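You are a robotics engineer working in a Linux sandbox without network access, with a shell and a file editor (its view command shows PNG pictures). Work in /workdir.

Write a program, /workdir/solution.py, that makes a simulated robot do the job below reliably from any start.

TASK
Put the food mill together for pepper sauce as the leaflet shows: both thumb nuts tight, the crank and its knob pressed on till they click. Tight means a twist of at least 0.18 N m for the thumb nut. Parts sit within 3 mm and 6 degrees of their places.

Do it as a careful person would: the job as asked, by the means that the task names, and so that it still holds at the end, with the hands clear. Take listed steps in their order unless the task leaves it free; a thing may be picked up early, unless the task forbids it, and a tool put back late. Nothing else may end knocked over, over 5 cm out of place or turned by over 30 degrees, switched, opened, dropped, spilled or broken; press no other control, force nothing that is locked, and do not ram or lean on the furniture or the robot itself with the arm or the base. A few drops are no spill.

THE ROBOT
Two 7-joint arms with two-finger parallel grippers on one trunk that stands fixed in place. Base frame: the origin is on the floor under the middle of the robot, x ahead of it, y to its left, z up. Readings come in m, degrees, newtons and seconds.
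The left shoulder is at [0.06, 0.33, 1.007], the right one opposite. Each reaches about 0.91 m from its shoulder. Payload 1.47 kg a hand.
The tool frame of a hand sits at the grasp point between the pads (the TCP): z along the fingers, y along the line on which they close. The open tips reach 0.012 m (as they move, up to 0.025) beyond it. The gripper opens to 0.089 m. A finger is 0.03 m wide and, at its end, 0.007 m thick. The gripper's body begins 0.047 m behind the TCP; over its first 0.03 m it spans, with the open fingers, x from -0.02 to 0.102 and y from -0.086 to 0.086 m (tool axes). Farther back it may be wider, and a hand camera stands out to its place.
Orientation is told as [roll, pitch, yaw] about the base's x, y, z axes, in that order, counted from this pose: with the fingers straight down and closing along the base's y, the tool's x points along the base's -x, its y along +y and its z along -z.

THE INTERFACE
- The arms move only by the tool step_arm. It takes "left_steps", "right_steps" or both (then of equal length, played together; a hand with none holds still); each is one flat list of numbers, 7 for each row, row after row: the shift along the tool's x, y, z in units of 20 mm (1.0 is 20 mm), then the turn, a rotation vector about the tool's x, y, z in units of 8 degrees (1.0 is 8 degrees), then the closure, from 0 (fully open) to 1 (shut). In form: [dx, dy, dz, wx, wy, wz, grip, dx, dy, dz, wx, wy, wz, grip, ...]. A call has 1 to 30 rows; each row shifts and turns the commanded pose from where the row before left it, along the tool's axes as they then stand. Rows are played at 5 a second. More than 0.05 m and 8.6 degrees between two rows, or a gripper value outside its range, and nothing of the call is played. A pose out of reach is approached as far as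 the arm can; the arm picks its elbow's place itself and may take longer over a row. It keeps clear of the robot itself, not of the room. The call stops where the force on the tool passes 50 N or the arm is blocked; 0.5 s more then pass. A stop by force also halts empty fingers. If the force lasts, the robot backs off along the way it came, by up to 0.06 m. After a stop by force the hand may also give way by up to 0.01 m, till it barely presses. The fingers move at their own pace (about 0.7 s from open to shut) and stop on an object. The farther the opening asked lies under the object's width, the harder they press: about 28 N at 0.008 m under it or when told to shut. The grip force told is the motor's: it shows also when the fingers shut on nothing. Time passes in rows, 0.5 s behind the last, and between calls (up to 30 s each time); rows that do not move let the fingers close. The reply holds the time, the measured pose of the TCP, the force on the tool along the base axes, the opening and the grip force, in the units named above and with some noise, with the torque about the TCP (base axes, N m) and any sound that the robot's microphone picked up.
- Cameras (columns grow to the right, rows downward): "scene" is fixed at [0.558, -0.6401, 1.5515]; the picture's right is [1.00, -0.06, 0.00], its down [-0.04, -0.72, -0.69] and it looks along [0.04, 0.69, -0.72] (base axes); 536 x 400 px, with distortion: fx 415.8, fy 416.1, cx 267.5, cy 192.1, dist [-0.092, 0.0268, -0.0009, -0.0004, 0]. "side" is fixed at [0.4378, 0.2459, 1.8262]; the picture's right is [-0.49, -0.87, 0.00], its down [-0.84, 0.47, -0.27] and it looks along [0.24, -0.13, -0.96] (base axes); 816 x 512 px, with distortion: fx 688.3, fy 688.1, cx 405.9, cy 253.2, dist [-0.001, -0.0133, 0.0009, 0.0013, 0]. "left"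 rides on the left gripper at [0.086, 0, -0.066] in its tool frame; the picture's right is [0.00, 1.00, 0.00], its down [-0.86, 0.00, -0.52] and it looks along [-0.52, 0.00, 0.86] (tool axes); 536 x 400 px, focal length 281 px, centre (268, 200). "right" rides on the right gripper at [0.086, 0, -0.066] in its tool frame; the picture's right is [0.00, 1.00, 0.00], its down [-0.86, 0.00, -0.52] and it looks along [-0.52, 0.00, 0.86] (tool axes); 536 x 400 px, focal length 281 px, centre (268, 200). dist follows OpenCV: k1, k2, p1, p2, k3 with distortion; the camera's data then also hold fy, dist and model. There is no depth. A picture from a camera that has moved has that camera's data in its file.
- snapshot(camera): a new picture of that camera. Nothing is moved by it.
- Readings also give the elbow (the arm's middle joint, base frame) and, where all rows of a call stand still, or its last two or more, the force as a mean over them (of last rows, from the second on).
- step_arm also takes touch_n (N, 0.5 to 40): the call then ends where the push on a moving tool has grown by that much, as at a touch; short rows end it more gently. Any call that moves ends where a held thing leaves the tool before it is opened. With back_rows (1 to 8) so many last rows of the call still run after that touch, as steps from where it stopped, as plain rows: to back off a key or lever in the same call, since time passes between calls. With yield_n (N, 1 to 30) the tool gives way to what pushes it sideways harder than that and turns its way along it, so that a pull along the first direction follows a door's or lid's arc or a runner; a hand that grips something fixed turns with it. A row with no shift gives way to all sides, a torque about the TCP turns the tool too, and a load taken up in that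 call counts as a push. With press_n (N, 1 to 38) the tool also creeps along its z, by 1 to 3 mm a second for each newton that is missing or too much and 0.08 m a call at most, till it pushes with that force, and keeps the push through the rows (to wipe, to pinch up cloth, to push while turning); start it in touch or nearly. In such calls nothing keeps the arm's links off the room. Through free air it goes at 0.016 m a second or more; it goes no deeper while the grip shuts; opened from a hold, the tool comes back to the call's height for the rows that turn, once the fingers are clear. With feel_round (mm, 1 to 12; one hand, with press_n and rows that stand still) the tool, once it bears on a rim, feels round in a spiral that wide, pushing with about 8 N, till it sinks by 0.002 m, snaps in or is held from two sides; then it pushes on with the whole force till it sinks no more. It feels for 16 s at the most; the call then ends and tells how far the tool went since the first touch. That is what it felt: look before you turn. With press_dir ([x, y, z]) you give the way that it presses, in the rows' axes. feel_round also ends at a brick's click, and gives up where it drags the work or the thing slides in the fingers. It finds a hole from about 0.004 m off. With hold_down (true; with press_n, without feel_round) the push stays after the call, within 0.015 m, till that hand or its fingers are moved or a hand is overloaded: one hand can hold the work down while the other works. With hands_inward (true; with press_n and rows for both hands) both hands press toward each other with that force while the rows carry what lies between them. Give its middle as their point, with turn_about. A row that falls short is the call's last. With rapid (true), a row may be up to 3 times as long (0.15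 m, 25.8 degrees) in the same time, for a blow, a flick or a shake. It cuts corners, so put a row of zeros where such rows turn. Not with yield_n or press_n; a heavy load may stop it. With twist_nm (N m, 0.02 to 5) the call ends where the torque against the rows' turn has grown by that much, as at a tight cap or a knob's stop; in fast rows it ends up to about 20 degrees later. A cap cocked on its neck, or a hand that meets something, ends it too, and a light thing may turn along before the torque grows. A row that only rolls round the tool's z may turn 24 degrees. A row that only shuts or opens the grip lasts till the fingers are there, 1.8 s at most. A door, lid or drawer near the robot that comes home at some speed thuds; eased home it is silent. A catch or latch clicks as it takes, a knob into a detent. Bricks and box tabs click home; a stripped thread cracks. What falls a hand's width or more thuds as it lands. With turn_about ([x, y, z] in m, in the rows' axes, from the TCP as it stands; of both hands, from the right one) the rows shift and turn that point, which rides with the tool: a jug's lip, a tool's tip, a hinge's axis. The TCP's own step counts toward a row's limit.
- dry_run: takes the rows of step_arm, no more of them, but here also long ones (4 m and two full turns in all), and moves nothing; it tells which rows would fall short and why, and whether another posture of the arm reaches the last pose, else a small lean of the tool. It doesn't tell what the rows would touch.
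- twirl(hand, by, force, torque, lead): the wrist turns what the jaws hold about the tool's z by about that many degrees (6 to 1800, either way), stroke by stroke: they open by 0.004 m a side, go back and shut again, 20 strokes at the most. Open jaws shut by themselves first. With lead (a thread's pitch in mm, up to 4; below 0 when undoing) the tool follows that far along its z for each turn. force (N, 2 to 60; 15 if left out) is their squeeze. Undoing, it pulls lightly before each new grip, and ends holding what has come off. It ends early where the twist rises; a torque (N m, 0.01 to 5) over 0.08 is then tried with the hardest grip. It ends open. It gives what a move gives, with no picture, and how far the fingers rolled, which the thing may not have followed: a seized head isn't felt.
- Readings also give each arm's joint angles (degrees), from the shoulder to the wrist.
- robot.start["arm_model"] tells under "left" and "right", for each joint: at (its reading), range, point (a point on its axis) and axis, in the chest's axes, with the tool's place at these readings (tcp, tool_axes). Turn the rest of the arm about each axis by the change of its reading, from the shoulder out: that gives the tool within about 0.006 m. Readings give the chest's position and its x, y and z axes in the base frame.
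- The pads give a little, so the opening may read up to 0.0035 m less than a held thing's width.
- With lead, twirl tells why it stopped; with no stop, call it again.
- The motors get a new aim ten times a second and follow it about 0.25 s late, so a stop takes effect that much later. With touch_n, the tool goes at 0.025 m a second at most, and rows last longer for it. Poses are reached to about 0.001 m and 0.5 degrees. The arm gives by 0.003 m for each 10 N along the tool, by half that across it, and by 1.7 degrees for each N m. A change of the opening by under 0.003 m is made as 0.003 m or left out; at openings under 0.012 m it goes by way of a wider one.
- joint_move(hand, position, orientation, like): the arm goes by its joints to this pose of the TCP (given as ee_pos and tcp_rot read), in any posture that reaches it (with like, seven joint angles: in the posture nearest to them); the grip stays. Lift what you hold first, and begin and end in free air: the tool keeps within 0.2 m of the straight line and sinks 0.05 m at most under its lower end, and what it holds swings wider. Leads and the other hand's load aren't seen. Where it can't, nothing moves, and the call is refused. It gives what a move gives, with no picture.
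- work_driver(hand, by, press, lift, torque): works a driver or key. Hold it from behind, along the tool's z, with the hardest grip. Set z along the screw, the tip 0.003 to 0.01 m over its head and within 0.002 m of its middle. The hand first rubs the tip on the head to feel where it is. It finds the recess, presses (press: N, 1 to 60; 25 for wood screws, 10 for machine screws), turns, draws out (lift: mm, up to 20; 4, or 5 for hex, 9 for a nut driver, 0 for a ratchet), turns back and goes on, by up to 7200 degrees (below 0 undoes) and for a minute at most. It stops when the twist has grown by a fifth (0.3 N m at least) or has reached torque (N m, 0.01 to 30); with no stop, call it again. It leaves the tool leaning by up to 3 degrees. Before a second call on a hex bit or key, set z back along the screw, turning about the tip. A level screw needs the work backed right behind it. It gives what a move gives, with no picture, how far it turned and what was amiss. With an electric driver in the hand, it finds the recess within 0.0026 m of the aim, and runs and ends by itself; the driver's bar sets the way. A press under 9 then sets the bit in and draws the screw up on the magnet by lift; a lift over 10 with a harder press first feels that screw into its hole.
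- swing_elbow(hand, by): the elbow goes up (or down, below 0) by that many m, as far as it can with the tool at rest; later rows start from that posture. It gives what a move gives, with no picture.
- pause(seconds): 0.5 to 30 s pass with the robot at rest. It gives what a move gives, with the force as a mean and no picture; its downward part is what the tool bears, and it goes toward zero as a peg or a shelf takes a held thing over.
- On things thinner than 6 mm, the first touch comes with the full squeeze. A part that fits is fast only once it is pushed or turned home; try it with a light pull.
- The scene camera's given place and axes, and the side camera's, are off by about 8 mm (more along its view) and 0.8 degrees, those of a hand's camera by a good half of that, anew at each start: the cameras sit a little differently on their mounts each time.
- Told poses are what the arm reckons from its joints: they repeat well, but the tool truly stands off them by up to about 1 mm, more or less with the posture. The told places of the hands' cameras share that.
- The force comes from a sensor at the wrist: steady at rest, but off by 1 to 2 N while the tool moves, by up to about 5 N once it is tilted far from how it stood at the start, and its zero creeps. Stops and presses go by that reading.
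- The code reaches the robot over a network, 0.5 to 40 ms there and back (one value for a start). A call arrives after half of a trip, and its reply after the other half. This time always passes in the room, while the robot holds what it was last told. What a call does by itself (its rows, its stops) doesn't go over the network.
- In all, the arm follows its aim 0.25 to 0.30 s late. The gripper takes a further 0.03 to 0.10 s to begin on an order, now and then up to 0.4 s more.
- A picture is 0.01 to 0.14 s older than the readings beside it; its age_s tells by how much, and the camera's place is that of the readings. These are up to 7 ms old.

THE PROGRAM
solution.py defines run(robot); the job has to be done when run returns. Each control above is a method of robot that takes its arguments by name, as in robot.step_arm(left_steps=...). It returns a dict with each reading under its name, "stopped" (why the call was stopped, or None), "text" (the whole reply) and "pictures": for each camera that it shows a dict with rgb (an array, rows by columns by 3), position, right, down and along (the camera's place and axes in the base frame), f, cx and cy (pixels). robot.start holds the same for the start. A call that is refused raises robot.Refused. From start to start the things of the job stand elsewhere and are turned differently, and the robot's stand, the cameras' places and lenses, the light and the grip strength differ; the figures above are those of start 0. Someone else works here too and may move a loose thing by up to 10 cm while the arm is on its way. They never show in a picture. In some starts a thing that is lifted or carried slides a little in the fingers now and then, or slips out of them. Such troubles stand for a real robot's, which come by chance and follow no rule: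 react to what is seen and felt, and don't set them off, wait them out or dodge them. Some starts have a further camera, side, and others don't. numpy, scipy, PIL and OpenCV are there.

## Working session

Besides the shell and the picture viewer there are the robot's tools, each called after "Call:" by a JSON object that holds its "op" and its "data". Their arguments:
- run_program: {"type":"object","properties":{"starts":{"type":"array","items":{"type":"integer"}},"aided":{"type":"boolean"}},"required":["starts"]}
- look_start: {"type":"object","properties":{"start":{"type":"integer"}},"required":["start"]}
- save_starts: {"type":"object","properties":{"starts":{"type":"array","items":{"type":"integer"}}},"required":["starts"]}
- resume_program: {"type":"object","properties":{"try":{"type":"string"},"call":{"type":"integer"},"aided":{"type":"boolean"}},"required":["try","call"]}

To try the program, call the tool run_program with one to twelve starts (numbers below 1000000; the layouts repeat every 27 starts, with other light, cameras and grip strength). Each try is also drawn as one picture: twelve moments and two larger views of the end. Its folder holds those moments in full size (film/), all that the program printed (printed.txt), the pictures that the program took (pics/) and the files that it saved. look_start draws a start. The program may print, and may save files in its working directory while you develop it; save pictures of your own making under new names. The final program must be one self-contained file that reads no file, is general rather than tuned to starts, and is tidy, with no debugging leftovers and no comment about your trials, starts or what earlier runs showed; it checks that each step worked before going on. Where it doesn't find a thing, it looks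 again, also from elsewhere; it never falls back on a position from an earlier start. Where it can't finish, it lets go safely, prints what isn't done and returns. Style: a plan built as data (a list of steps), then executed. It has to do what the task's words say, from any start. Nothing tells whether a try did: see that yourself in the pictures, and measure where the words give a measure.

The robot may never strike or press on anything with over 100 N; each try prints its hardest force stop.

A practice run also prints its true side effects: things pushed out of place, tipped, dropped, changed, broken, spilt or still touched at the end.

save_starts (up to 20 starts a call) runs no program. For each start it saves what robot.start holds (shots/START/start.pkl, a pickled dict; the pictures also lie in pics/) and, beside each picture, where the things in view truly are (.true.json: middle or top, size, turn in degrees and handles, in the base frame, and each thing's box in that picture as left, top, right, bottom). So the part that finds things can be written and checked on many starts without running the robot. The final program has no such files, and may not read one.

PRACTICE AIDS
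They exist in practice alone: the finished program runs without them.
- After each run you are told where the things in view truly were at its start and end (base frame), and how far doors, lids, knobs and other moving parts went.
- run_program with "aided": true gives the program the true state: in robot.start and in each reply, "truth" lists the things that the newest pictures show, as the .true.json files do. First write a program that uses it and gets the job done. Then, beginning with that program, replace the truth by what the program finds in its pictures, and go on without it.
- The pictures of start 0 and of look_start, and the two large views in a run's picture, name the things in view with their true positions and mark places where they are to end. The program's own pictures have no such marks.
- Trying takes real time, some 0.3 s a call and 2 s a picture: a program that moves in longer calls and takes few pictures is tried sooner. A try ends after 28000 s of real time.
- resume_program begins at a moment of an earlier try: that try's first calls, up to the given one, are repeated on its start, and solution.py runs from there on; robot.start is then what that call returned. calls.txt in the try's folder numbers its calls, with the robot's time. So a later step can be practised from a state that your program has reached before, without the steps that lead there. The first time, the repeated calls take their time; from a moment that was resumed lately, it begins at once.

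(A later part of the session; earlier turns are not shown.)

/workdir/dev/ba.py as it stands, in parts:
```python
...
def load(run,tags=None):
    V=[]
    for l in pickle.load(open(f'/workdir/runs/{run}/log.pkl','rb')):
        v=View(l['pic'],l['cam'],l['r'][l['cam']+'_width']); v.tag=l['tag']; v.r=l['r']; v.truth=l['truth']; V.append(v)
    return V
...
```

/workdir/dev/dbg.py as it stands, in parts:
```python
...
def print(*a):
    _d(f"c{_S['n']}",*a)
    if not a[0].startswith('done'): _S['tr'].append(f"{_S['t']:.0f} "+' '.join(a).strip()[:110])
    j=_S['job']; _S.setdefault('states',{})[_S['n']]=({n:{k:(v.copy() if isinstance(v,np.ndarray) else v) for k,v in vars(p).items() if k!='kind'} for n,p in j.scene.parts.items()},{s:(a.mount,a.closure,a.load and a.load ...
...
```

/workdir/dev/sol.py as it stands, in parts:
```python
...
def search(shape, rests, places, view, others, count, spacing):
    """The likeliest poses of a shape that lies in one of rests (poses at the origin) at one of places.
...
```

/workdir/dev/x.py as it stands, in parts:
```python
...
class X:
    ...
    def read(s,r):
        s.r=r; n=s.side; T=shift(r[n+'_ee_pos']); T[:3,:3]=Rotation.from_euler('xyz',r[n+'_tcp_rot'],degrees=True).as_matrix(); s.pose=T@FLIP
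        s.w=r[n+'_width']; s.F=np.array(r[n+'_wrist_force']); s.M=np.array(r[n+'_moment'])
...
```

```bash
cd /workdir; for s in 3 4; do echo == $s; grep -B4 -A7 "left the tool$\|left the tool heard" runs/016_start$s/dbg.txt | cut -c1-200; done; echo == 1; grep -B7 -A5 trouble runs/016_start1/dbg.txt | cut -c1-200
```

```text
== 3
120 c62 done: put the sleeve on the shaft
120 take cross bar left tilt20 off0 cost2.3
126   v20 track_loose cross bar q0.95/0.95 e[0.0 -0.2 0.6] a-0.2 0.2s
129   c68 l {'touch_n': 6} [634.6 -65.9 771.4] F [0.0 -0.1 0.1] Mz 0.01 w 0.0435 0.0
132   c70 l {} [633.6 -64.9 937.5] F [0.1 0.0 -0.1] Mz 0.03 w 0.0 23.1 heard: thud stopped in row 6 (left hand): the held thing left the tool
132 c70   trouble: the left arm was stopped: stopped in row 6 (left hand): the held thing left the tool; the commanded pose is now the measured one
140   v21 spot cross bar q0.92/1.00 e[1.5 -0.8 0.4] a0.5 1.1s
140 take cross bar left tilt20 off0 cost2.2
151   v22 track_loose cross bar q0.93/0.95 e[0.6 0.6 0.6] a0.4 0.2s
154   c81 l {'touch_n': 6} [635.8 -68.4 771.0] F [0.0 -0.3 0.1] Mz 0.04 w 0.0435 0.1
159   v23 track_held cross bar q0.86/0.52 e[0.4 -0.3 1.2] a-0.1 0.2s
159   v23 track_mill bowl q0.79/0.44 e[-0.9 -0.6 0.0] a0.2 0.1s
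--
282 c169 done: tighten the left thumb nut
282 take right nut right tilt20 off0 cost0.4
291   v43 track_loose right nut q0.97/1.00 e[0.8 -0.8 -0.1] 0.1s
294   c176 r {'touch_n': 6} [657.2 -223.3 771.8] F [-0.3 -0.2 0.6] Mz 0.02 w 0.0444 0.1
299   c178 r {} [691.8 -8.7 970.4] F [-0.2 0.1 0.3] Mz 0.0 w 0.0 15.4 heard: thud stopped in row 14 (right hand): the held thing left the tool
299 c178   trouble: the right arm was stopped: stopped in row 14 (right hand): the held thing left the tool; the commanded pose is now the measured one
307   v44 spot right nut q0.00/0.00  0.2s
314   v45 spot right nut q0.92/1.00 e[0.9 -2.0 -0.1] 0.2s
314 take right nut right tilt40 off0 cost5.0
321   v46 track_loose right nut q0.97/1.00 e[0.4 -1.4 -0.1] 0.1s
324   c192 r {'touch_n': 6} [686.7 -59.3 771.9] F [-0.2 -0.5 0.8] Mz 0.01 w 0.0448 0.1
329   v47 track_held right nut q0.86/0.84 e[0.9 -1.0 -1.1] lean3.9/1 0.1s
--
538 c317 done: tighten the right thumb nut
538 take crank left tilt20 off0 cost0.1
551   v71 track_loose crank q0.80/1.00 e[0.8 0.0 0.4] a-0.2 0.3s
554   c325 l {'touch_n': 6} [606.2 -142.7 776.0] F [-0.2 -0.2 0.2] Mz 0.03 w 0.0416 0.0
558   c327 l {} [634.6 -59.2 975.2] F [-0.1 -0.3 0.1] Mz 0.04 w 0.0 19.8 heard: thud stopped in row 9 (left hand): the held thing left the tool
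558 c327   trouble: the left arm was stopped: stopped in row 9 (left hand): the held thing left the tool; the commanded pose is now the measured one
562   c328 l {} [499.9 412.9 1037.2] F [-0.2 -0.4 0.2] Mz 0.05 w 0.0 20.4 heard: thud, thud
566   v72 spot crank q0.29/0.95 e[449.5 -782.4 740.4] a-18.2 1.0s
568   v73 spot crank q0.31/0.72 e[439.2 -800.8 740.4] a-12.5 1.2s
577   v74 spot crank q0.32/0.74 e[240.4 -266.5 740.4] a160.1 1.3s
581   v75 spot crank q0.38/1.00 e[214.6 12.1 740.4] a-114.6 1.0s
584   v76 spot crank q0.27/0.68 e[494.4 -168.1 740.4] a-34.1 1.2s
== 4
72 c29 done: put the sieve disc into the bowl
72 take paddle left tilt25 off0 cost0.5
76   v10 track_loose paddle q0.72/0.95 e[0.2 -0.5 -0.0] a-0.3 0.2s
79   c34 l {'touch_n': 6} [805.2 302.2 853.3] F [-0.2 0.5 0.1] Mz -0.01 w 0.0279 0.1
82   c36 l {} [804.9 301.7 966.2] F [-0.1 0.4 -0.2] Mz -0.01 w 0.0 22.9 stopped in row 4 (left hand): the held thing left the tool
82 c36   trouble: the left arm was stopped: stopped in row 4 (left hand): the held thing left the tool; the commanded pose is now the measured one
85   v11 spot paddle q0.79/1.00 e[1.4 0.1 -0.0] a-0.6 0.6s
85 take paddle left tilt25 off0 cost0.4
90   v12 track_loose paddle q0.76/0.96 e[1.5 -0.1 -0.0] a-0.4 0.2s
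94   c46 l {'touch_n': 6} [796.9 301.2 853.1] F [0.0 0.5 0.1] Mz -0.02 w 0.0275 0.1
99   v13 track_held paddle q0.83/0.59 e[0.3 -0.2 0.5] a-0.5 0.2s
99   v13 track_mill bowl q0.87/0.64 e[-0.1 0.1 -0.4] a-0.0 0.1s
== 1
142   v24 track_fitted cross bar q0.72/0.76 e[-0.4 -1.0 -0.3] a-0.6 0.0s
142 c79 done: put the cross bar on
142 take left nut left tilt25 off0 cost1.2
149   v25 track_loose left nut q0.94/1.00 e[-0.2 -0.8 -0.1] 0.1s
152   c85 l {'touch_n': 6} [618.8 -199.7 771.7] F [-0.3 0.1 -0.2] Mz -0.01 w 0.044 0.0
157   v26 track_held left nut q0.73/0.84 e[-4.2 -0.1 -6.6] lean14.1/0 0.1s
157   v26 track_mill bowl q0.73/0.45 e[-0.9 -0.9 -0.4] a0.3 0.1s
157 c88   trouble: the left nut can't be put on as it lies in the fingers
165   c91 l {'touch_n': 4} [710.5 -120.5 770.8] F [0.3 -0.7 0.3] Mz 0.02 w 0.0268 27.9 stopped in row 11 (left hand): touch
169 take left nut left tilt30 off0 cost1.9
172   v27 track_loose left nut q0.91/1.00 e[-0.2 -0.6 -0.1] 0.1s
175   c99 l {'touch_n': 6} [717.6 -118.5 772.0] F [0.9 -0.4 -0.4] Mz -0.01 w 0.0448 0.1
180   v28 track_held left nut q0.78/0.71 e[-0.3 -0.5 -0.5] lean0.5/2 0.1s
```

View /workdir/runs/016_start3/film.png

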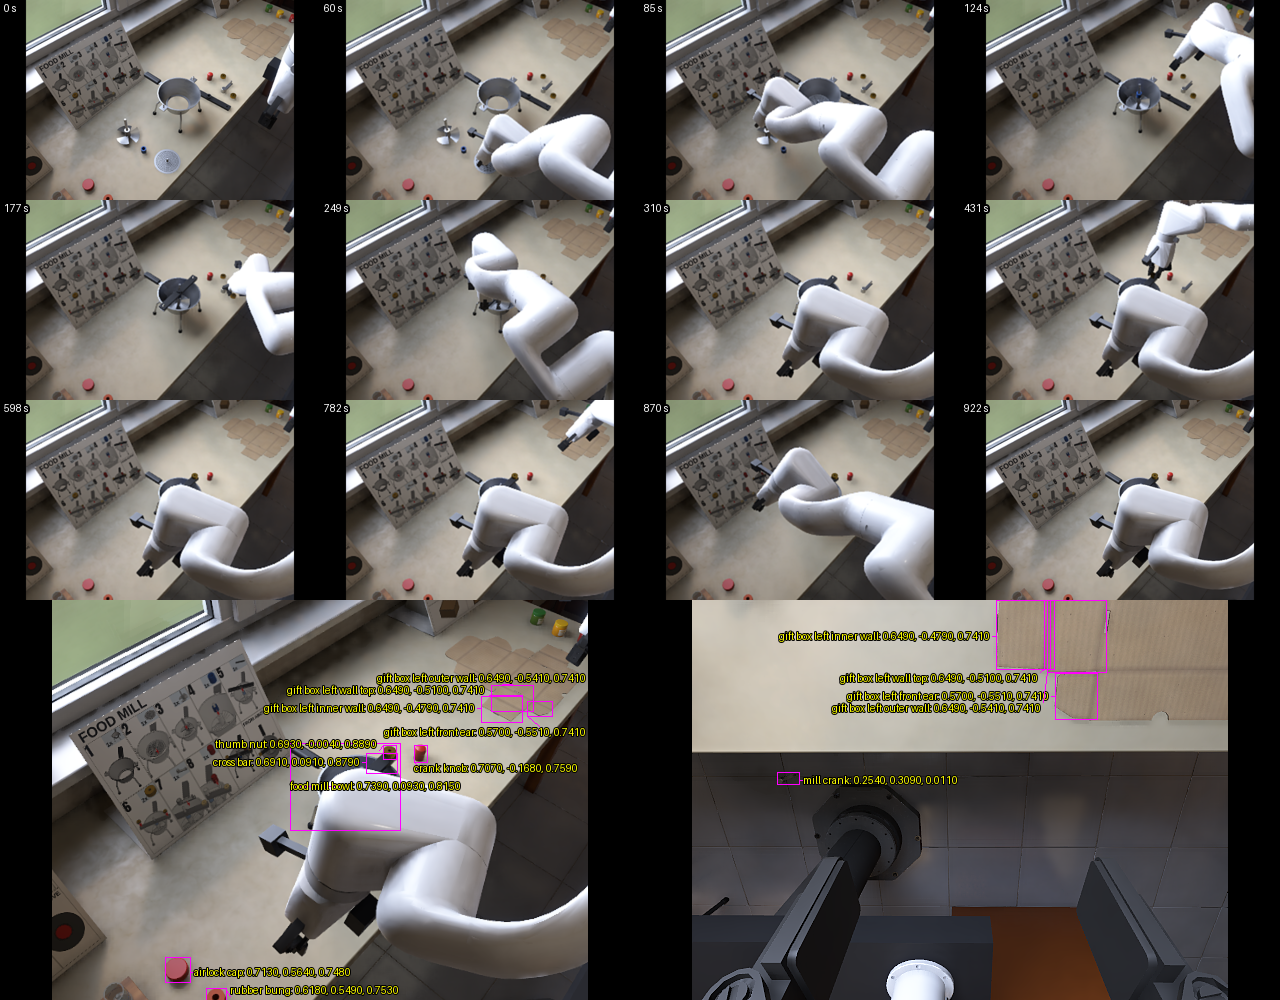

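```bash
cd /workdir; cat > dev/ev.py <<'P'
"""summary of aided debug runs: python3 dev/ev.py 016"""
import sys,glob,pickle,re,numpy as np
for f in sorted(glob.glob(f'/workdir/runs/{sys.argv[1]}*')):
    L=open(f+'/dbg.txt').read().split('\n'); out=[]
    q={}
    for l in L:
        m=re.search(r'v\d+ (track\w+|spot) (.*) q([-\d.]+)/',l)
        if m and float(m[3])>=.4: q.setdefault(m[1],[]).append((float(m[3]),m[2]))
    print(f.split('/')[-1],L[-2][:40],'|',' '.join(f"{k[-4:]}:{min(v)[0]}({min(v)[1][-5:]})" for k,v in q.items()))
    try: a,e=pickle.load(open(f+'/end.pkl','rb'))
    except Exception: continue
    log=pickle.load(open(f+'/log.pkl','rb'))
    # nut turn relative to the bowl between first sitting on the stud and the end
    for nm in('left nut','right nut'):
        first=last=None
        for v in log:
            p=v['parts'][nm][0]; T=v['truth'] or []
            b=[t for t in T if t['name']=='food mill bowl']; n=[t for t in T if t['name']=='thumb nut' and p is not None and np.linalg.norm(p[:3,3]+[0,0,.008]-t['centre'])<.006]
            if b and n and .88<n[0]['centre'][2]<.8965:
                last=n[0]['yaw']-b[0]['yaw']
                if first is None: first=last
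        if first is not None: out.append(f"{nm[0]}:{(first-last+180)%360-180:.0f}")
    print('    past seat',*out)
P
python3 dev/ev.py 016
```

```text
016_start1 551 c340 The food mill is put together. | spot:0.8(crank) oose:0.66(crank) held:0.52( disc) mill:0.67(bowl) tted:0.68(crank)
    past seat l:11 r:14
016_start2 463 c304 The food mill is put together. | spot:0.74(crank) oose:0.82(addle) held:0.69(t nut) mill:0.66(bowl) tted:0.61( disc)
    past seat l:11 r:17
016_start3 922 c513 not done: put the crank on the  | spot:0.41(crank) oose:0.8(crank) held:0.69(t nut) mill:0.47(bowl) tted:0.76(t nut)
    past seat l:16 r:15
016_start4 464 c311 The food mill is put together. | spot:0.79(addle) oose:0.67(crank) held:0.77(s bar) mill:0.68(bowl) tted:0.71(crank)
    past seat l:14 r:17
016_start6 478 c309 The food mill is put together. | spot:0.74(addle) oose:0.61(addle) held:0.69(t nut) mill:0.65(bowl) tted:0.64(crank)
    past seat l:15 r:18
016_start7 620 c431 The food mill is put together. | spot:0.84(crank) oose:0.79(crank) held:0.62(t nut) mill:0.75(bowl) tted:0.77(t nut)
    past seat l:15 r:13
```

Call:
{"op": "run_program", "data": {"starts": [8,9,10,12,13,14,15,16,17,18], "aided": true}}

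```text
start 8: the program ran to its end; ended at 346 s after 215 calls; force stops 0; side effects: fm sleeve on the floor; picture: runs/017_start8/film.png
truly, at the start (base frame, m): food mill bowl middle [0.691, 0.083, 0.815], turned -88.0 degrees; sieve disc middle [0.588, 0.283, 0.751], turned 178.0 degrees; mill paddle middle [0.77, 0.317, 0.799], turned -92.0 degrees; spacer sleeve middle [0.681, 0.289, 0.751], turned -159.0 degrees; cross bar middle [0.711, -0.079, 0.748], turned 1.0 degrees; thumb nut middle [0.609, -0.127, 0.748], turned 176.0 degrees; thumb nut middle [0.578, -0.212, 0.748], turned 175.0 degrees; mill crank middle [0.648, -0.2, 0.751], turned -72.0 degrees; crank knob middle [0.722, -0.188, 0.759], turned -153.0 degrees
truly, at the end (base frame, m): food mill bowl middle [0.691, 0.083, 0.815], turned -88.0 degrees; sieve disc middle [0.643, 0.081, 0.811], turned 178.0 degrees; mill paddle middle [0.643, 0.081, 0.861], turned -88.0 degrees; spacer sleeve middle [0.66, 0.471, 0.011], turned 74.0 degrees; cross bar middle [0.711, -0.079, 0.748], turned 1.0 degrees; thumb nut middle [0.609, -0.127, 0.748], turned 176.0 degrees; thumb nut middle [0.578, -0.212, 0.748], turned 175.0 degrees; mill crank middle [0.648, -0.2, 0.751], turned -72.0 degrees; crank knob middle [0.722, -0.188, 0.759], turned -153.0 degrees; gift box left front ear middle [0.57, -0.551, 0.741], turned to -0.0 degrees (shut 90.0, open 0.0); rubber bung middle [0.618, 0.549, 0.753], turned 180.0 degrees; gift box left inner wall middle [0.649, -0.479, 0.741], turned to -0.0 degrees (shut 90.0, open 0.0); gift box left wall top middle [0.649, -0.51, 0.741], turned to -0.0 degrees (shut 90.0, open 0.0); gift box left outer wall middle [0.649, -0.541, 0.741],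 turned to -0.0 degrees (shut 90.0, open 0.0); jar lid middle [0.598, 0.659, 0.757], turned 180.0 degrees; airlock cap middle [0.713, 0.564, 0.748], turned 180.0 degrees
truly, parts that move: gift box left front ear turns from 90 (shut) to 0 (open) degrees: -0 at the start, -0 to -0 on the way, -0 at the end; gift box left inner wall turns from 90 (shut) to 0 (open) degrees: -0 at the start, -0 to -0 on the way, -0 at the end; gift box left wall top turns from 90 (shut) to 0 (open) degrees: -0 at the start, -0 to -0 on the way, -0 at the end; gift box left outer wall turns from 90 (shut) to 0 (open) degrees: -0 at the start, -0 to -0 on the way, -0 at the end; gift box front wall turns from 90 (shut) to 0 (open) degrees: 0 at the start, 0 to 0 on the way, 0 at the end; gift box left back ear turns from 90 (shut) to 0 (open) degrees: 0 at the start, 0 to 0 on the way, 0 at the end
105 trouble: the left arm was stopped: stopped in row 6 (left hand): the held thing left the tool; the commanded p
121 trouble: the left arm was stopped: stopped in row 12 (left hand): the held thing left the tool; the commanded 
174 trouble: the sleeve is nowhere to be seen
229 trouble: the sleeve is nowhere to be seen
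286 trouble: the sleeve is nowhere to be seen
343 trouble: the sleeve is nowhere to be seen
346 not done: put the sleeve on the shaft; put the cross bar on; start the left thumb nut; tighten the left thumb  cpu 46s

start 9: the program ran to its end; ended at 876 s after 493 calls; force stops 0; side effects: none; picture: runs/017_start9/film.png
truly, at the start (base frame, m): food mill bowl middle [0.734, 0.104, 0.815], turned -92.0 degrees; sieve disc middle [0.595, 0.294, 0.751], turned 180.0 degrees; mill paddle middle [0.75, 0.308, 0.799], turned -62.0 degrees; spacer sleeve middle [0.641, 0.41, 0.751], turned 150.0 degrees; cross bar middle [0.72, -0.064, 0.748], turned -6.0 degrees; thumb nut middle [0.542, -0.005, 0.748], turned 175.0 degrees; thumb nut middle [0.533, -0.109, 0.748], turned 177.0 degrees; mill crank middle [0.665, -0.218, 0.751], turned -81.0 degrees; crank knob middle [0.734, -0.158, 0.759], turned -165.0 degrees
truly, at the end (base frame, m): food mill bowl middle [0.727, 0.108, 0.815], turned -93.0 degrees; sieve disc middle [0.679, 0.11, 0.811], turned 179.0 degrees; mill paddle middle [0.678, 0.11, 0.861], turned -93.0 degrees; spacer sleeve middle [0.679, 0.11, 0.858], turned 128.0 degrees; cross bar middle [0.678, 0.111, 0.879], turned -93.0 degrees; thumb nut middle [0.683, 0.207, 0.889], turned -169.0 degrees; thumb nut middle [0.672, 0.015, 0.889], turned 161.0 degrees; mill crank middle [0.613, -0.062, 0.75], turned 69.0 degrees; crank knob middle [0.734, -0.158, 0.759], turned -165.0 degrees; gift box left front ear middle [0.57, -0.551, 0.741], turned to -0.0 degrees (shut 90.0, open 0.0); rubber bung middle [0.618, 0.549, 0.753], turned 180.0 degrees; gift box left inner wall middle [0.649, -0.479, 0.741], turned to -0.0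 degrees (shut 90.0, open 0.0); gift box left wall top middle [0.649, -0.51, 0.741], turned to -0.0 degrees (shut 90.0, open 0.0); gift box left outer wall middle [0.649, -0.541, 0.741], turned to -0.0 degrees (shut 90.0, open 0.0); jar lid middle [0.598, 0.659, 0.757], turned 180.0 degrees; airlock cap middle [0.713, 0.564, 0.748], turned 180.0 degrees
truly, parts that move: gift box left front ear turns from 90 (shut) to 0 (open) degrees: -0 at the start, -0 to -0 on the way, -0 at the end; gift box left inner wall turns from 90 (shut) to 0 (open) degrees: -0 at the start, -0 to -0 on the way, -0 at the end; gift box left wall top turns from 90 (shut) to 0 (open) degrees: -0 at the start, -0 to -0 on the way, -0 at the end; gift box left outer wall turns from 90 (shut) to 0 (open) degrees: -0 at the start, -0 to -0 on the way, -0 at the end; gift box front wall turns from 90 (shut) to 0 (open) degrees: 0 at the start, 0 to 0 on the way, 0 at the end; gift box left back ear turns from 90 (shut) to 0 (open) degrees: 0 at the start, 0 to 0 on the way, 0 at the end
120 trouble: the sleeve didn't go down onto its seat
517 trouble: the right arm was stopped: stopped in row 12 (right hand): the held thing left the tool; the commande
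594 trouble: the crank is nowhere to be seen
663 trouble: the crank is nowhere to be seen
732 trouble: the crank is nowhere to be seen
803 trouble: the crank is nowhere to be seen
873 trouble: the crank is nowhere to be seen
876 not done: put the crank on the shaft; press the crank till it clicks; put the knob on the crank; press the kno cpu 128s

start 10: the program ran to its end; ended at 577 s after 352 calls; force stops 0; side effects: none; picture: runs/017_start10/film.png
truly, at the start (base frame, m): food mill bowl middle [0.716, 0.09, 0.815], turned -86.0 degrees; sieve disc middle [0.616, 0.288, 0.751], turned 175.0 degrees; mill paddle middle [0.79, 0.314, 0.799], turned -68.0 degrees; spacer sleeve middle [0.694, 0.41, 0.751], turned 149.0 degrees; cross bar middle [0.652, -0.065, 0.748], turned 2.0 degrees; thumb nut middle [0.556, -0.142, 0.748], turned -159.0 degrees; thumb nut middle [0.559, -0.244, 0.748], turned -158.0 degrees; mill crank middle [0.631, -0.166, 0.751], turned -115.0 degrees; crank knob middle [0.718, -0.166, 0.759], turned -145.0 degrees
truly, at the end (base frame, m): food mill bowl middle [0.706, 0.083, 0.815], turned -90.0 degrees; sieve disc middle [0.658, 0.082, 0.811], turned 169.0 degrees; mill paddle middle [0.657, 0.082, 0.861], turned -90.0 degrees; spacer sleeve middle [0.658, 0.082, 0.858], turned 145.0 degrees; cross bar middle [0.657, 0.082, 0.879], turned -91.0 degrees; thumb nut middle [0.657, 0.179, 0.889], turned -127.0 degrees; thumb nut middle [0.656, -0.013, 0.889], turned -163.0 degrees; mill crank middle [0.657, 0.052, 0.915], turned -90.0 degrees; crank knob middle [0.657, 0.018, 0.929], turned -145.0 degrees; gift box left front ear middle [0.57, -0.551, 0.741], turned to -0.0 degrees (shut 90.0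, open 0.0); rubber bung middle [0.618, 0.549, 0.753], turned 180.0 degrees; gift box left inner wall middle [0.649, -0.479, 0.741], turned to -0.0 degrees (shut 90.0, open 0.0); gift box left wall top middle [0.649, -0.51, 0.741], turned to -0.0 degrees (shut 90.0, open 0.0); gift box left outer wall middle [0.649, -0.541, 0.741], turned to -0.0 degrees (shut 90.0, open 0.0); jar lid middle [0.598, 0.659, 0.757], turned 180.0 degrees; airlock cap middle [0.713, 0.564, 0.748], turned 180.0 degrees
truly, parts that move: gift box left front ear turns from 90 (shut) to 0 (open) degrees: -0 at the start, -0 to -0 on the way, -0 at the end; gift box left inner wall turns from 90 (shut) to 0 (open) degrees: -0 at the start, -0 to -0 on the way, -0 at the end; gift box left wall top turns from 90 (shut) to 0 (open) degrees: -0 at the start, -0 to -0 on the way, -0 at the end; gift box left outer wall turns from 90 (shut) to 0 (open) degrees: -0 at the start, -0 to -0 on the way, -0 at the end; gift box front wall turns from 90 (shut) to 0 (open) degrees: 0 at the start, 0 to 0 on the way, 0 at the end; gift box left back ear turns from 90 (shut) to 0 (open) degrees: 0 at the start, 0 to 0 on the way, 0 at the end
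141 trouble: the cross bar didn't go down onto its seat
577 The food mill is put together. cpu 50s

start 12: the program ran to its end; ended at 609 s after 377 calls; force stops 0; side effects: none; picture: runs/017_start12/film.png
truly, at the start (base frame, m): food mill bowl middle [0.723, 0.091, 0.815], turned -93.0 degrees; sieve disc middle [0.64, 0.287, 0.751], turned -167.0 degrees; mill paddle middle [0.824, 0.288, 0.799], turned -100.0 degrees; spacer sleeve middle [0.535, 0.363, 0.751], turned 147.0 degrees; cross bar middle [0.698, -0.076, 0.748], turned -7.0 degrees; thumb nut middle [0.683, -0.203, 0.748], turned 152.0 degrees; thumb nut middle [0.576, -0.228, 0.748], turned 163.0 degrees; mill crank middle [0.764, -0.21, 0.751], turned -109.0 degrees; crank knob middle [0.676, -0.143, 0.759], turned -175.0 degrees; gift box left front ear middle [0.57, -0.551, 0.741], turned to -0.0 degrees (shut 90.0, open 0.0); gift box front wall middle [0.569, -0.661, 0.741], turned to 0.0 degrees (shut 90.0, open 0.0); gift box right front ear middle [0.57, -0.772, 0.741], turned to -0.0 degrees (shut 90.0, open 0.0)
truly, at the end (base frame, m): food mill bowl middle [0.723, 0.09, 0.815], turned -91.0 degrees; sieve disc middle [0.675, 0.091, 0.811], turned 179.0 degrees; mill paddle middle [0.674, 0.092, 0.861], turned -90.0 degrees; spacer sleeve middle [0.675, 0.092, 0.858], turned 149.0 degrees; cross bar middle [0.674, 0.091, 0.879], turned 89.0 degrees; thumb nut middle [0.672, -0.005, 0.889], turned -170.0 degrees; thumb nut middle [0.675, 0.187, 0.889], turned -160.0 degrees; mill crank middle [0.674, 0.061, 0.915], turned -91.0 degrees; crank knob middle [0.674, 0.028, 0.929], turned -172.0 degrees; gift box left front ear middle [0.57, -0.551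, 0.741], turned to -0.0 degrees (shut 90.0, open 0.0); rubber bung middle [0.618, 0.549, 0.753], turned 180.0 degrees; gift box left inner wall middle [0.649, -0.479, 0.741], turned to -0.0 degrees (shut 90.0, open 0.0); gift box left wall top middle [0.649, -0.51, 0.741], turned to -0.0 degrees (shut 90.0, open 0.0); gift box left outer wall middle [0.649, -0.541, 0.741], turned to -0.0 degrees (shut 90.0, open 0.0); jar lid middle [0.598, 0.659, 0.757], turned 180.0 degrees; airlock cap middle [0.713, 0.564, 0.748], turned 180.0 degrees
truly, parts that move: gift box left front ear turns from 90 (shut) to 0 (open) degrees: -0 at the start, -0 to -0 on the way, -0 at the end; gift box front wall turns from 90 (shut) to 0 (open) degrees: 0 at the start, 0 to 0 on the way, 0 at the end; gift box right front ear turns from 90 (shut) to 0 (open) degrees: -0 at the start, -0 to -0 on the way, -0 at the end; gift box left inner wall turns from 90 (shut) to 0 (open) degrees: -0 at the start, -0 to -0 on the way, -0 at the end; gift box left wall top turns from 90 (shut) to 0 (open) degrees: -0 at the start, -0 to -0 on the way, -0 at the end; gift box left outer wall turns from 90 (shut) to 0 (open) degrees: -0 at the start, -0 to -0 on the way, -0 at the end; gift box left back ear turns from 90 (shut) to 0 (open) degrees: 0 at the start, 0 to 0 on the way, 0 at the end; gift box left lid wing turns from 90 (shut) to 0 (open) degrees: 0 at the start, 0 to 0 on the way, 0 at the end
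88 trouble: the left arm was stopped: stopped in row 5 (left hand): the held thing left the tool; the commanded p
303 trouble: the right arm was stopped: stopped in row 8 (right hand): the held thing left the tool; the commanded
390 trouble: the right nut doesn't show on its stud
399 trouble: the right nut doesn't show on its stud
557 trouble: the knob isn't where it was
609 The food mill is put together. cpu 52s

start 13: the program ran to its end; ended at 425 s after 274 calls; force stops 0; side effects: none; picture: runs/017_start13/film.png
truly, at the start (base frame, m): food mill bowl middle [0.694, 0.102, 0.815], turned -92.0 degrees; sieve disc middle [0.572, 0.309, 0.751], turned -178.0 degrees; mill paddle middle [0.771, 0.324, 0.799], turned -112.0 degrees; spacer sleeve middle [0.665, 0.349, 0.751], turned -171.0 degrees; cross bar middle [0.655, -0.068, 0.748], turned 6.0 degrees; thumb nut middle [0.538, -0.127, 0.748], turned 155.0 degrees; thumb nut middle [0.556, -0.225, 0.748], turned -163.0 degrees; mill crank middle [0.632, -0.209, 0.751], turned -107.0 degrees; crank knob middle [0.824, -0.065, 0.759], turned 169.0 degrees
truly, at the end (base frame, m): food mill bowl middle [0.687, 0.107, 0.815], turned -94.0 degrees; sieve disc middle [0.639, 0.11, 0.811], turned 179.0 degrees; mill paddle middle [0.638, 0.11, 0.861], turned -95.0 degrees; spacer sleeve middle [0.639, 0.111, 0.858], turned 172.0 degrees; cross bar middle [0.638, 0.111, 0.879], turned 86.0 degrees; thumb nut middle [0.645, 0.206, 0.889], turned -177.0 degrees; thumb nut middle [0.63, 0.015, 0.889], turned 63.0 degrees; mill crank middle [0.632, -0.209, 0.751], turned -107.0 degrees; crank knob middle [0.824, -0.065, 0.759], turned 169.0 degrees; rubber bung middle [0.618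, 0.549, 0.753], turned 180.0 degrees; gift box left front ear middle [0.57, -0.551, 0.741], turned to -0.0 degrees (shut 90.0, open 0.0); gift box left inner wall middle [0.649, -0.479, 0.741], turned to -0.0 degrees (shut 90.0, open 0.0); gift box left wall top middle [0.649, -0.51, 0.741], turned to -0.0 degrees (shut 90.0, open 0.0); gift box left outer wall middle [0.649, -0.541, 0.741], turned to -0.0 degrees (shut 90.0, open 0.0); jar lid middle [0.598, 0.659, 0.757], turned 180.0 degrees; airlock cap middle [0.713, 0.564, 0.748], turned 180.0 degrees
truly, parts that move: gift box left front ear turns from 90 (shut) to 0 (open) degrees: -0 at the start, -0 to -0 on the way, -0 at the end; gift box left inner wall turns from 90 (shut) to 0 (open) degrees: -0 at the start, -0 to -0 on the way, -0 at the end; gift box left wall top turns from 90 (shut) to 0 (open) degrees: -0 at the start, -0 to -0 on the way, -0 at the end; gift box left outer wall turns from 90 (shut) to 0 (open) degrees: -0 at the start, -0 to -0 on the way, -0 at the end; gift box front wall turns from 90 (shut) to 0 (open) degrees: 0 at the start, 0 to 0 on the way, 0 at the end; gift box left back ear turns from 90 (shut) to 0 (open) degrees: 0 at the start, 0 to 0 on the way, 0 at the end
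324 trouble: the right nut doesn't show on its stud
348 trouble: the right nut doesn't show on its stud
355 trouble: the right nut doesn't show on its stud
361 trouble: the right nut doesn't show on its stud
412 trouble: the right nut doesn't show on its stud
418 trouble: the right nut doesn't show on its stud
425 not done: tighten the right thumb nut; put the crank on the shaft; press the crank till it clicks; put the kno cpu 50s

start 14: the program ran to its end; ended at 564 s after 351 calls; force stops 0; side effects: none; picture: runs/017_start14/film.png
truly, at the start (base frame, m): food mill bowl middle [0.751, 0.101, 0.815], turned -96.0 degrees; sieve disc middle [0.576, 0.319, 0.751], turned -174.0 degrees; mill paddle middle [0.748, 0.309, 0.799], turned -75.0 degrees; spacer sleeve middle [0.742, 0.431, 0.751], turned -155.0 degrees; cross bar middle [0.711, -0.074, 0.748], turned -8.0 degrees; thumb nut middle [0.548, -0.102, 0.748], turned -180.0 degrees; thumb nut middle [0.603, -0.206, 0.748], turned -143.0 degrees; mill crank middle [0.741, -0.224, 0.751], turned -87.0 degrees; crank knob middle [0.686, -0.172, 0.759], turned -152.0 degrees
truly, at the end (base frame, m): food mill bowl middle [0.743, 0.103, 0.815], turned -98.0 degrees; sieve disc middle [0.695, 0.11, 0.811], turned -174.0 degrees; mill paddle middle [0.695, 0.11, 0.861], turned -96.0 degrees; spacer sleeve middle [0.695, 0.11, 0.858], turned -169.0 degrees; cross bar middle [0.695, 0.109, 0.879], turned -98.0 degrees; thumb nut middle [0.707, 0.205, 0.889], turned -143.0 degrees; thumb nut middle [0.682, 0.015, 0.889], turned -162.0 degrees; mill crank middle [0.692, 0.079, 0.915], turned -96.0 degrees; crank knob middle [0.689, 0.046, 0.929], turned -153.0 degrees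; gift box left front ear middle [0.57, -0.551, 0.741], turned to -0.0 degrees (shut 90.0, open 0.0); rubber bung middle [0.618, 0.549, 0.753], turned 180.0 degrees; gift box left inner wall middle [0.649, -0.479, 0.741], turned to -0.0 degrees (shut 90.0, open 0.0); gift box left wall top middle [0.649, -0.51, 0.741], turned to -0.0 degrees (shut 90.0, open 0.0); gift box left outer wall middle [0.649, -0.541, 0.741], turned to -0.0 degrees (shut 90.0, open 0.0); jar lid middle [0.598, 0.659, 0.757], turned 180.0 degrees; airlock cap middle [0.713, 0.564, 0.748], turned 180.0 degrees
truly, parts that move: gift box left front ear turns from 90 (shut) to 0 (open) degrees: -0 at the start, -0 to -0 on the way, -0 at the end; gift box left inner wall turns from 90 (shut) to 0 (open) degrees: -0 at the start, -0 to -0 on the way, -0 at the end; gift box left wall top turns from 90 (shut) to 0 (open) degrees: -0 at the start, -0 to -0 on the way, -0 at the end; gift box left outer wall turns from 90 (shut) to 0 (open) degrees: -0 at the start, -0 to -0 on the way, -0 at the end; gift box front wall turns from 90 (shut) to 0 (open) degrees: 0 at the start, 0 to 0 on the way, 0 at the end; gift box left back ear turns from 90 (shut) to 0 (open) degrees: 0 at the start, 0 to 0 on the way, 0 at the end; gift box left lid wing turns from 90 (shut) to 0 (open) degrees: 0 at the start, 0 to 0 on the way, 0 at the end
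298 trouble: the right nut doesn't show on its stud
305 trouble: the right nut doesn't show on its stud
311 trouble: the right nut doesn't show on its stud
564 The food mill is put together. cpu 49s

start 15: the program ran to its end; ended at 471 s after 299 calls; force stops 0; side effects: none; picture: runs/017_start15/film.png
truly, at the start (base frame, m): food mill bowl middle [0.694, 0.097, 0.815], turned -89.0 degrees; sieve disc middle [0.579, 0.336, 0.751], turned -179.0 degrees; mill paddle middle [0.732, 0.29, 0.799], turned -89.0 degrees; spacer sleeve middle [0.694, 0.371, 0.751], turned 171.0 degrees; cross bar middle [0.719, -0.055, 0.748], turned -2.0 degrees; thumb nut middle [0.56, -0.127, 0.748], turned -166.0 degrees; thumb nut middle [0.537, -0.214, 0.748], turned -162.0 degrees; mill crank middle [0.66, -0.141, 0.751], turned -92.0 degrees; crank knob middle [0.825, -0.153, 0.759], turned -170.0 degrees; jar lid middle [0.598, 0.659, 0.757], turned 180.0 degrees; rubber bung middle [0.618, 0.549, 0.753], turned 180.0 degrees
truly, at the end (base frame, m): food mill bowl middle [0.692, 0.095, 0.815], turned -90.0 degrees; sieve disc middle [0.644, 0.095, 0.811], turned 165.0 degrees; mill paddle middle [0.644, 0.095, 0.861], turned -91.0 degrees; spacer sleeve middle [0.644, 0.095, 0.858], turned 169.0 degrees; cross bar middle [0.643, 0.095, 0.879], turned 90.0 degrees; thumb nut middle [0.643, 0.191, 0.889], turned -130.0 degrees; thumb nut middle [0.642, -0.001, 0.889], turned -143.0 degrees; mill crank middle [0.643, 0.065, 0.915], turned -91.0 degrees; crank knob middle [0.643, 0.031, 0.929], turned -170.0 degrees; rubber bung middle [0.618, 0.549, 0.753], turned 180.0 degrees; gift box left front ear middle [0.57, -0.551, 0.741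], turned to -0.0 degrees (shut 90.0, open 0.0); gift box left inner wall middle [0.649, -0.479, 0.741], turned to -0.0 degrees (shut 90.0, open 0.0); gift box left wall top middle [0.649, -0.51, 0.741], turned to -0.0 degrees (shut 90.0, open 0.0); gift box left outer wall middle [0.649, -0.541, 0.741], turned to -0.0 degrees (shut 90.0, open 0.0); jar lid middle [0.598, 0.659, 0.757], turned 180.0 degrees; airlock cap middle [0.713, 0.564, 0.748], turned 180.0 degrees
truly, parts that move: gift box left front ear turns from 90 (shut) to 0 (open) degrees: -0 at the start, -0 to -0 on the way, -0 at the end; gift box left inner wall turns from 90 (shut) to 0 (open) degrees: -0 at the start, -0 to -0 on the way, -0 at the end; gift box left wall top turns from 90 (shut) to 0 (open) degrees: -0 at the start, -0 to -0 on the way, -0 at the end; gift box left outer wall turns from 90 (shut) to 0 (open) degrees: -0 at the start, -0 to -0 on the way, -0 at the end; gift box front wall turns from 90 (shut) to 0 (open) degrees: 0 at the start, 0 to 0 on the way, 0 at the end; gift box left back ear turns from 90 (shut) to 0 (open) degrees: 0 at the start, 0 to 0 on the way, 0 at the end; gift box left lid wing turns from 90 (shut) to 0 (open) degrees: 0 at the start, 0 to 0 on the way, 0 at the end
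471 The food mill is put together. cpu 50s

start 16: the program ran to its end; ended at 578 s after 368 calls; force stops 0; side effects: none; picture: runs/017_start16/film.png
truly, at the start (base frame, m): food mill bowl middle [0.689, 0.098, 0.815], turned -81.0 degrees; sieve disc middle [0.576, 0.307, 0.751], turned 179.0 degrees; mill paddle middle [0.757, 0.319, 0.799], turned -73.0 degrees; spacer sleeve middle [0.69, 0.429, 0.751], turned 177.0 degrees; cross bar middle [0.706, -0.075, 0.748], turned -1.0 degrees; thumb nut middle [0.563, -0.143, 0.748], turned 156.0 degrees; thumb nut middle [0.695, -0.26, 0.748], turned 170.0 degrees; mill crank middle [0.649, -0.161, 0.751], turned -74.0 degrees; crank knob middle [0.815, -0.172, 0.759], turned 150.0 degrees
truly, at the end (base frame, m): food mill bowl middle [0.689, 0.099, 0.815], turned -81.0 degrees; sieve disc middle [0.641, 0.092, 0.811], turned 175.0 degrees; mill paddle middle [0.641, 0.091, 0.861], turned -81.0 degrees; spacer sleeve middle [0.642, 0.092, 0.858], turned 162.0 degrees; cross bar middle [0.641, 0.092, 0.879], turned 99.0 degrees; thumb nut middle [0.625, 0.186, 0.889], turned -175.0 degrees; thumb nut middle [0.164, -0.068, 0.054], turned -4.0 degrees; mill crank middle [0.649, -0.161, 0.751], turned -74.0 degrees; crank knob middle [0.815, -0.172, 0.759], turned 150.0 degrees; gift box left front ear middle [0.571, -0.55, 0.741], turned to -0.0 degrees (shut 90.0, open 0.0); rubber bung middle [0.618, 0.549, 0.753], turned -180.0 degrees; gift box left inner wall middle [0.649, -0.479, 0.741], turned to -0.0 degrees (shut 90.0, open 0.0); gift box left wall top middle [0.649, -0.51, 0.741], turned to -0.0 degrees (shut 90.0, open 0.0); gift box left outer wall middle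 [0.649, -0.541, 0.741], turned to -0.0 degrees (shut 90.0, open 0.0); jar lid middle [0.598, 0.659, 0.757], turned -180.0 degrees; airlock cap middle [0.713, 0.564, 0.748], turned 180.0 degrees
truly, parts that move: gift box left front ear turns from 90 (shut) to 0 (open) degrees: -0 at the start, -0 to -0 on the way, -0 at the end; gift box left inner wall turns from 90 (shut) to 0 (open) degrees: -0 at the start, -0 to -0 on the way, -0 at the end; gift box left wall top turns from 90 (shut) to 0 (open) degrees: -0 at the start, -0 to -0 on the way, -0 at the end; gift box left outer wall turns from 90 (shut) to 0 (open) degrees: -0 at the start, -0 to -0 on the way, -0 at the end; gift box front wall turns from 90 (shut) to 0 (open) degrees: 0 at the start, 0 to 0 on the way, 0 at the end; gift box left back ear turns from 90 (shut) to 0 (open) degrees: 0 at the start, 0 to 0 on the way, 0 at the end; gift box left lid wing turns from 90 (shut) to 0 (open) degrees: 0 at the start, 0 to 0 on the way, 0 at the end
286 trouble: the right arm was stopped: stopped in row 8 (right hand): the held thing left the tool; the commanded
343 trouble: the right nut is nowhere to be seen
403 trouble: the right nut is nowhere to be seen
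462 trouble: the right nut is nowhere to be seen
519 trouble: the right nut is nowhere to be seen
576 trouble: the right nut is nowhere to be seen
578 not done: start the right thumb nut; tighten the right thumb nut; put the crank on the shaft; press the crank  cpu 55s

start 17: the program ran to its end; ended at 598 s after 368 calls; force stops 0; side effects: none; picture: runs/017_start17/film.png
truly, at the start (base frame, m): food mill bowl middle [0.745, 0.093, 0.815], turned -90.0 degrees; sieve disc middle [0.594, 0.283, 0.751], turned 178.0 degrees; mill paddle middle [0.76, 0.295, 0.799], turned -107.0 degrees; spacer sleeve middle [0.749, 0.405, 0.751], turned 151.0 degrees; cross bar middle [0.7, -0.056, 0.748], turned 0.0 degrees; thumb nut middle [0.543, -0.09, 0.748], turned 171.0 degrees; thumb nut middle [0.551, -0.225, 0.748], turned 167.0 degrees; mill crank middle [0.649, -0.206, 0.751], turned -94.0 degrees; crank knob middle [0.73, -0.143, 0.759], turned 163.0 degrees
truly, at the end (base frame, m): food mill bowl middle [0.735, 0.097, 0.815], turned -97.0 degrees; sieve disc middle [0.688, 0.102, 0.811], turned 156.0 degrees; mill paddle middle [0.687, 0.103, 0.861], turned -97.0 degrees; spacer sleeve middle [0.688, 0.103, 0.858], turned 144.0 degrees; cross bar middle [0.687, 0.103, 0.879], turned -97.0 degrees; thumb nut middle [0.175, -0.122, 0.059], turned 95.0 degrees; thumb nut middle [0.699, 0.198, 0.889], turned -155.0 degrees; mill crank middle [0.649, -0.206, 0.751], turned -94.0 degrees; crank knob middle [0.73, -0.143, 0.759], turned 163.0 degrees; gift box left front ear middle [0.57, -0.551, 0.741], turned to -0.0 degrees (shut 90.0, open 0.0); rubber bung middle [0.618, 0.549, 0.753], turned 180.0 degrees; gift box left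 inner wall middle [0.649, -0.479, 0.741], turned to -0.0 degrees (shut 90.0, open 0.0); gift box left wall top middle [0.649, -0.51, 0.741], turned to -0.0 degrees (shut 90.0, open 0.0); gift box left outer wall middle [0.649, -0.541, 0.741], turned to -0.0 degrees (shut 90.0, open 0.0); jar lid middle [0.598, 0.659, 0.757], turned 180.0 degrees; airlock cap middle [0.713, 0.564, 0.748], turned 180.0 degrees
truly, parts that move: gift box left front ear turns from 90 (shut) to 0 (open) degrees: -0 at the start, -0 to -0 on the way, -0 at the end; gift box left inner wall turns from 90 (shut) to 0 (open) degrees: -0 at the start, -0 to -0 on the way, -0 at the end; gift box left wall top turns from 90 (shut) to 0 (open) degrees: -0 at the start, -0 to -0 on the way, -0 at the end; gift box left outer wall turns from 90 (shut) to 0 (open) degrees: -0 at the start, -0 to -0 on the way, -0 at the end; gift box front wall turns from 90 (shut) to 0 (open) degrees: 0 at the start, 0 to 0 on the way, 0 at the end; gift box left back ear turns from 90 (shut) to 0 (open) degrees: 0 at the start, 0 to 0 on the way, 0 at the end
158 trouble: the left arm was stopped: stopped in row 5 (left hand): the held thing left the tool; the commanded p
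298 trouble: the right nut isn't where it was
361 trouble: the right nut is nowhere to be seen
420 trouble: the right nut is nowhere to be seen
477 trouble: the right nut is nowhere to be seen
538 trouble: the right nut is nowhere to be seen
595 trouble: the right nut is nowhere to be seen
598 not done: start the right thumb nut; tighten the right thumb nut; put the crank on the shaft; press the crank  cpu 55s

start 18: the program ran to its end; ended at 603 s after 374 calls; force stops 0; side effects: none; picture: runs/017_start18/film.png
truly, at the start (base frame, m): food mill bowl middle [0.705, 0.097, 0.815], turned -81.0 degrees; sieve disc middle [0.595, 0.294, 0.751], turned 180.0 degrees; mill paddle middle [0.758, 0.314, 0.799], turned -100.0 degrees; spacer sleeve middle [0.65, 0.406, 0.751], turned -157.0 degrees; cross bar middle [0.644, -0.082, 0.748], turned 0.0 degrees; thumb nut middle [0.547, -0.131, 0.748], turned -173.0 degrees; thumb nut middle [0.578, -0.229, 0.748], turned 164.0 degrees; mill crank middle [0.657, -0.168, 0.751], turned -84.0 degrees; crank knob middle [0.78, -0.137, 0.759], turned -163.0 degrees
truly, at the end (base frame, m): food mill bowl middle [0.7, 0.093, 0.815], turned -86.0 degrees; sieve disc middle [0.652, 0.089, 0.811], turned 146.0 degrees; mill paddle middle [0.652, 0.089, 0.861], turned -85.0 degrees; spacer sleeve middle [0.653, 0.089, 0.858], turned -161.0 degrees; cross bar middle [0.652, 0.089, 0.879], turned -86.0 degrees; thumb nut middle [0.644, 0.185, 0.889], turned -148.0 degrees; thumb nut middle [0.658, -0.006, 0.889], turned -179.0 degrees; mill crank middle [0.654, 0.058, 0.915], turned -85.0 degrees; crank knob middle [0.657, 0.025, 0.929], turned -164.0 degrees; rubber bung middle [0.618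, 0.549, 0.753], turned 180.0 degrees; gift box left front ear middle [0.57, -0.551, 0.741], turned to -0.0 degrees (shut 90.0, open 0.0); gift box left inner wall middle [0.649, -0.479, 0.741], turned to -0.0 degrees (shut 90.0, open 0.0); gift box left wall top middle [0.649, -0.51, 0.741], turned to -0.0 degrees (shut 90.0, open 0.0); gift box left outer wall middle [0.649, -0.541, 0.741], turned to -0.0 degrees (shut 90.0, open 0.0); jar lid middle [0.598, 0.659, 0.757], turned 180.0 degrees; airlock cap middle [0.713, 0.564, 0.748], turned 180.0 degrees
truly, parts that move: gift box left front ear turns from 90 (shut) to 0 (open) degrees: -0 at the start, -0 to -0 on the way, -0 at the end; gift box left inner wall turns from 90 (shut) to 0 (open) degrees: -0 at the start, -0 to -0 on the way, -0 at the end; gift box left wall top turns from 90 (shut) to 0 (open) degrees: -0 at the start, -0 to -0 on the way, -0 at the end; gift box left outer wall turns from 90 (shut) to 0 (open) degrees: -0 at the start, -0 to -0 on the way, -0 at the end; gift box front wall turns from 90 (shut) to 0 (open) degrees: 0 at the start, 0 to 0 on the way, 0 at the end; gift box left back ear turns from 90 (shut) to 0 (open) degrees: 0 at the start, 0 to 0 on the way, 0 at the end
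144 trouble: the cross bar didn't go down onto its seat
173 trouble: the cross bar didn't go down onto its seat
603 The food mill is put together. cpu 51s
```

```bash
cd /workdir; python3 dev/ev.py 017 | paste - - | cut -c1-200 | sed 's/The food mill is put together/OK/'; for s in 8 9 12 16 17; do echo == $s; grep -B2 -A3 "left the tool$" runs/017_start$s/dbg.txt | grep -v "trouble\|track_loose" | cut -c1-150; done; tail -14 runs/017_start16/calls.txt | head -3
```

```text
017_start10 577 c351 OK. | spot:0.68( disc) oose:0.6(addle) held:0.65(s bar) mill:0.72(bowl) tted:0.69(t nut)	    past seat l:9 r:14
017_start12 609 c376 OK. | spot:0.71(addle) oose:0.77(addle) held:0.66(t nut) mill:0.67(bowl) tted:0.45(t nut)	    past seat l:10 r:15
017_start13 425 c273 not done: tighten the right thu | spot:0.76(crank) oose:0.81(addle) held:0.7( disc) mill:0.7(bowl) tted:0.74(t nut)	    past seat l:13 r:164
017_start14 564 c350 OK. | spot:0.8(crank) oose:0.55(crank) held:0.63(crank) mill:0.74(bowl) tted:0.57(crank)	    past seat l:6 r:13
017_start15 471 c298 OK. | spot:0.79(bowl) oose:0.66(crank) held:0.47( disc) mill:0.57(bowl) tted:0.63( disc)	    past seat l:8 r:10
017_start16 578 c367 not done: start the right thumb | spot:0.43(t nut) oose:0.81(addle) held:0.73(t nut) mill:0.73(bowl) tted:0.67(t nut)	    past seat l:14
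017_start17 598 c367 not done: start the right thumb | spot:0.76(addle) oose:0.74(addle) held:0.44( disc) mill:0.56(bowl) tted:0.68(t nut)	    past seat l:13
017_start18 603 c373 OK. | spot:0.75(crank) oose:0.68(crank) held:0.66(knob) mill:0.66(bowl) tted:0.61(crank)	    past seat l:14 r:9
017_start8 346 c214 not done: put the sleeve on the | spot:0.82(addle) oose:0.72(addle) held:0.72( disc) mill:0.73(bowl) tted:0.79(addle)	    past seat
017_start9 876 c492 not done: put the crank on the  | spot:0.4(crank) oose:0.7( disc) held:0.61(leeve) mill:0.65(bowl) tted:0.72(t nut)	    past seat l:13 r:50
== 8
103   c51 l {'touch_n': 6} [674.7 288.8 771.9] F [-0.2 0.0 0.4] Mz 0.01 w 0.0393 0.1
105   c53 l {} [673.7 289.4 938.9] F [0.2 0.3 -0.5] Mz -0.01 w 0.0 22.0 heard: thud stopped in row 6 (left hand): the held thing left the tool
109   v16 spot sleeve q0.98/1.00 e[0.4 1.5 -0.0] lean0.0/180 0.2s
109 take sleeve left tilt15 off0 cost0.5
118   c63 l {'touch_n': 6} [552.5 281.8 772.3] F [-0.2 -0.2 -0.2] Mz 0.02 w 0.0393 0.0
121   c65 l {} [608.0 155.8 971.2] F [-0.4 0.3 -0.1] Mz 0.01 w 0.0 21.5 heard: thud stopped in row 12 (left hand): the held thing left the tool
123   c66 l {} [659.7 109.2 1015.5] F [0.0 -0.3 -0.2] Mz 0.04 w 0.0 21.5 heard: thud, thud
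124   v18 spot sleeve q0.00/0.00  0.2s
== 9
513   c305 r {'touch_n': 6} [656.4 -192.7 776.1] F [-0.1 -0.7 0.0] Mz 0.03 w 0.0412 0.1
517   c307 r {} [665.0 -33.7 975.8] F [0.0 -0.7 0.1] Mz 0.03 w 0.0 15.2 heard: thud stopped in row 12 (right hand): the held thing left the tool
525   v70 spot crank q0.37/0.94 e[303.3 106.0 1.4] a-166.2 lean0.0/90 1.3s
533   v71 spot crank q0.36/0.64 e[-8.4 122.8 1.4] a17.1 lean0.0/90 0.9s
== 12
85   c37 l {'touch_n': 6} [815.8 288.8 853.7] F [-0.8 0.3 0.6] Mz -0.01 w 0.0281 0.2
88   c39 l {} [815.1 289.6 1000.5] F [-0.8 0.3 0.7] Mz -0.01 w 0.0 22.6 stopped in row 5 (left hand): the held thing left the tool
92   v11 spot paddle q0.74/1.00 e[-0.3 -0.4 -0.0] a-0.3 0.7s
92 take paddle left tilt30 off0 cost1.1
--
299   c183 r {'touch_n': 6} [679.4 -204.8 771.8] F [0.1 0.0 -0.3] Mz 0.01 w 0.044 0.0
303   c185 r {} [676.2 -155.6 971.9] F [0.5 -0.1 -0.5] Mz 0.02 w 0.0 22.4 heard: thud stopped in row 8 (right hand): the held thing left the tool
306   v44 spot right nut q0.93/1.00 e[0.5 0.8 -0.0] 0.2s
306 take right nut right tilt20 off0 cost0.5
== 16
283   c176 r {'touch_n': 6} [689.4 -260.7 771.7] F [0.4 0.2 -0.6] Mz 0.0 w 0.044 0.1
286   c178 r {} [682.8 -219.1 971.3] F [0.3 0.1 -0.6] Mz 0.01 w 0.0 21.3 heard: thud stopped in row 8 (right hand): the held thing left the tool
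288   c179 r {} [589.9 -200.1 1014.9] F [0.7 0.0 -1.1] Mz 0.02 w 0.0 21.4 heard: thud, thud
290   v44 spot right nut q0.00/0.00  0.1s
== 17
155   c84 l {'touch_n': 6} [540.7 -85.8 771.7] F [-0.6 0.7 0.3] Mz 0.0 w 0.0441 0.0
158   c86 l {} [540.1 -86.3 906.0] F [-0.8 0.7 0.0] Mz 0.02 w 0.0 21.3 stopped in row 5 (left hand): the held thing left the tool
159   c87 l {} [540.5 -86.3 968.4] F [-0.6 0.4 0.1] Mz 0.02 w 0.0 21.6 heard: thud
166   v26 spot left nut q0.00/0.00  0.2s
355 559.3 s step_arm
356 561.5 s step_arm
357 561.5 s snapshot
```

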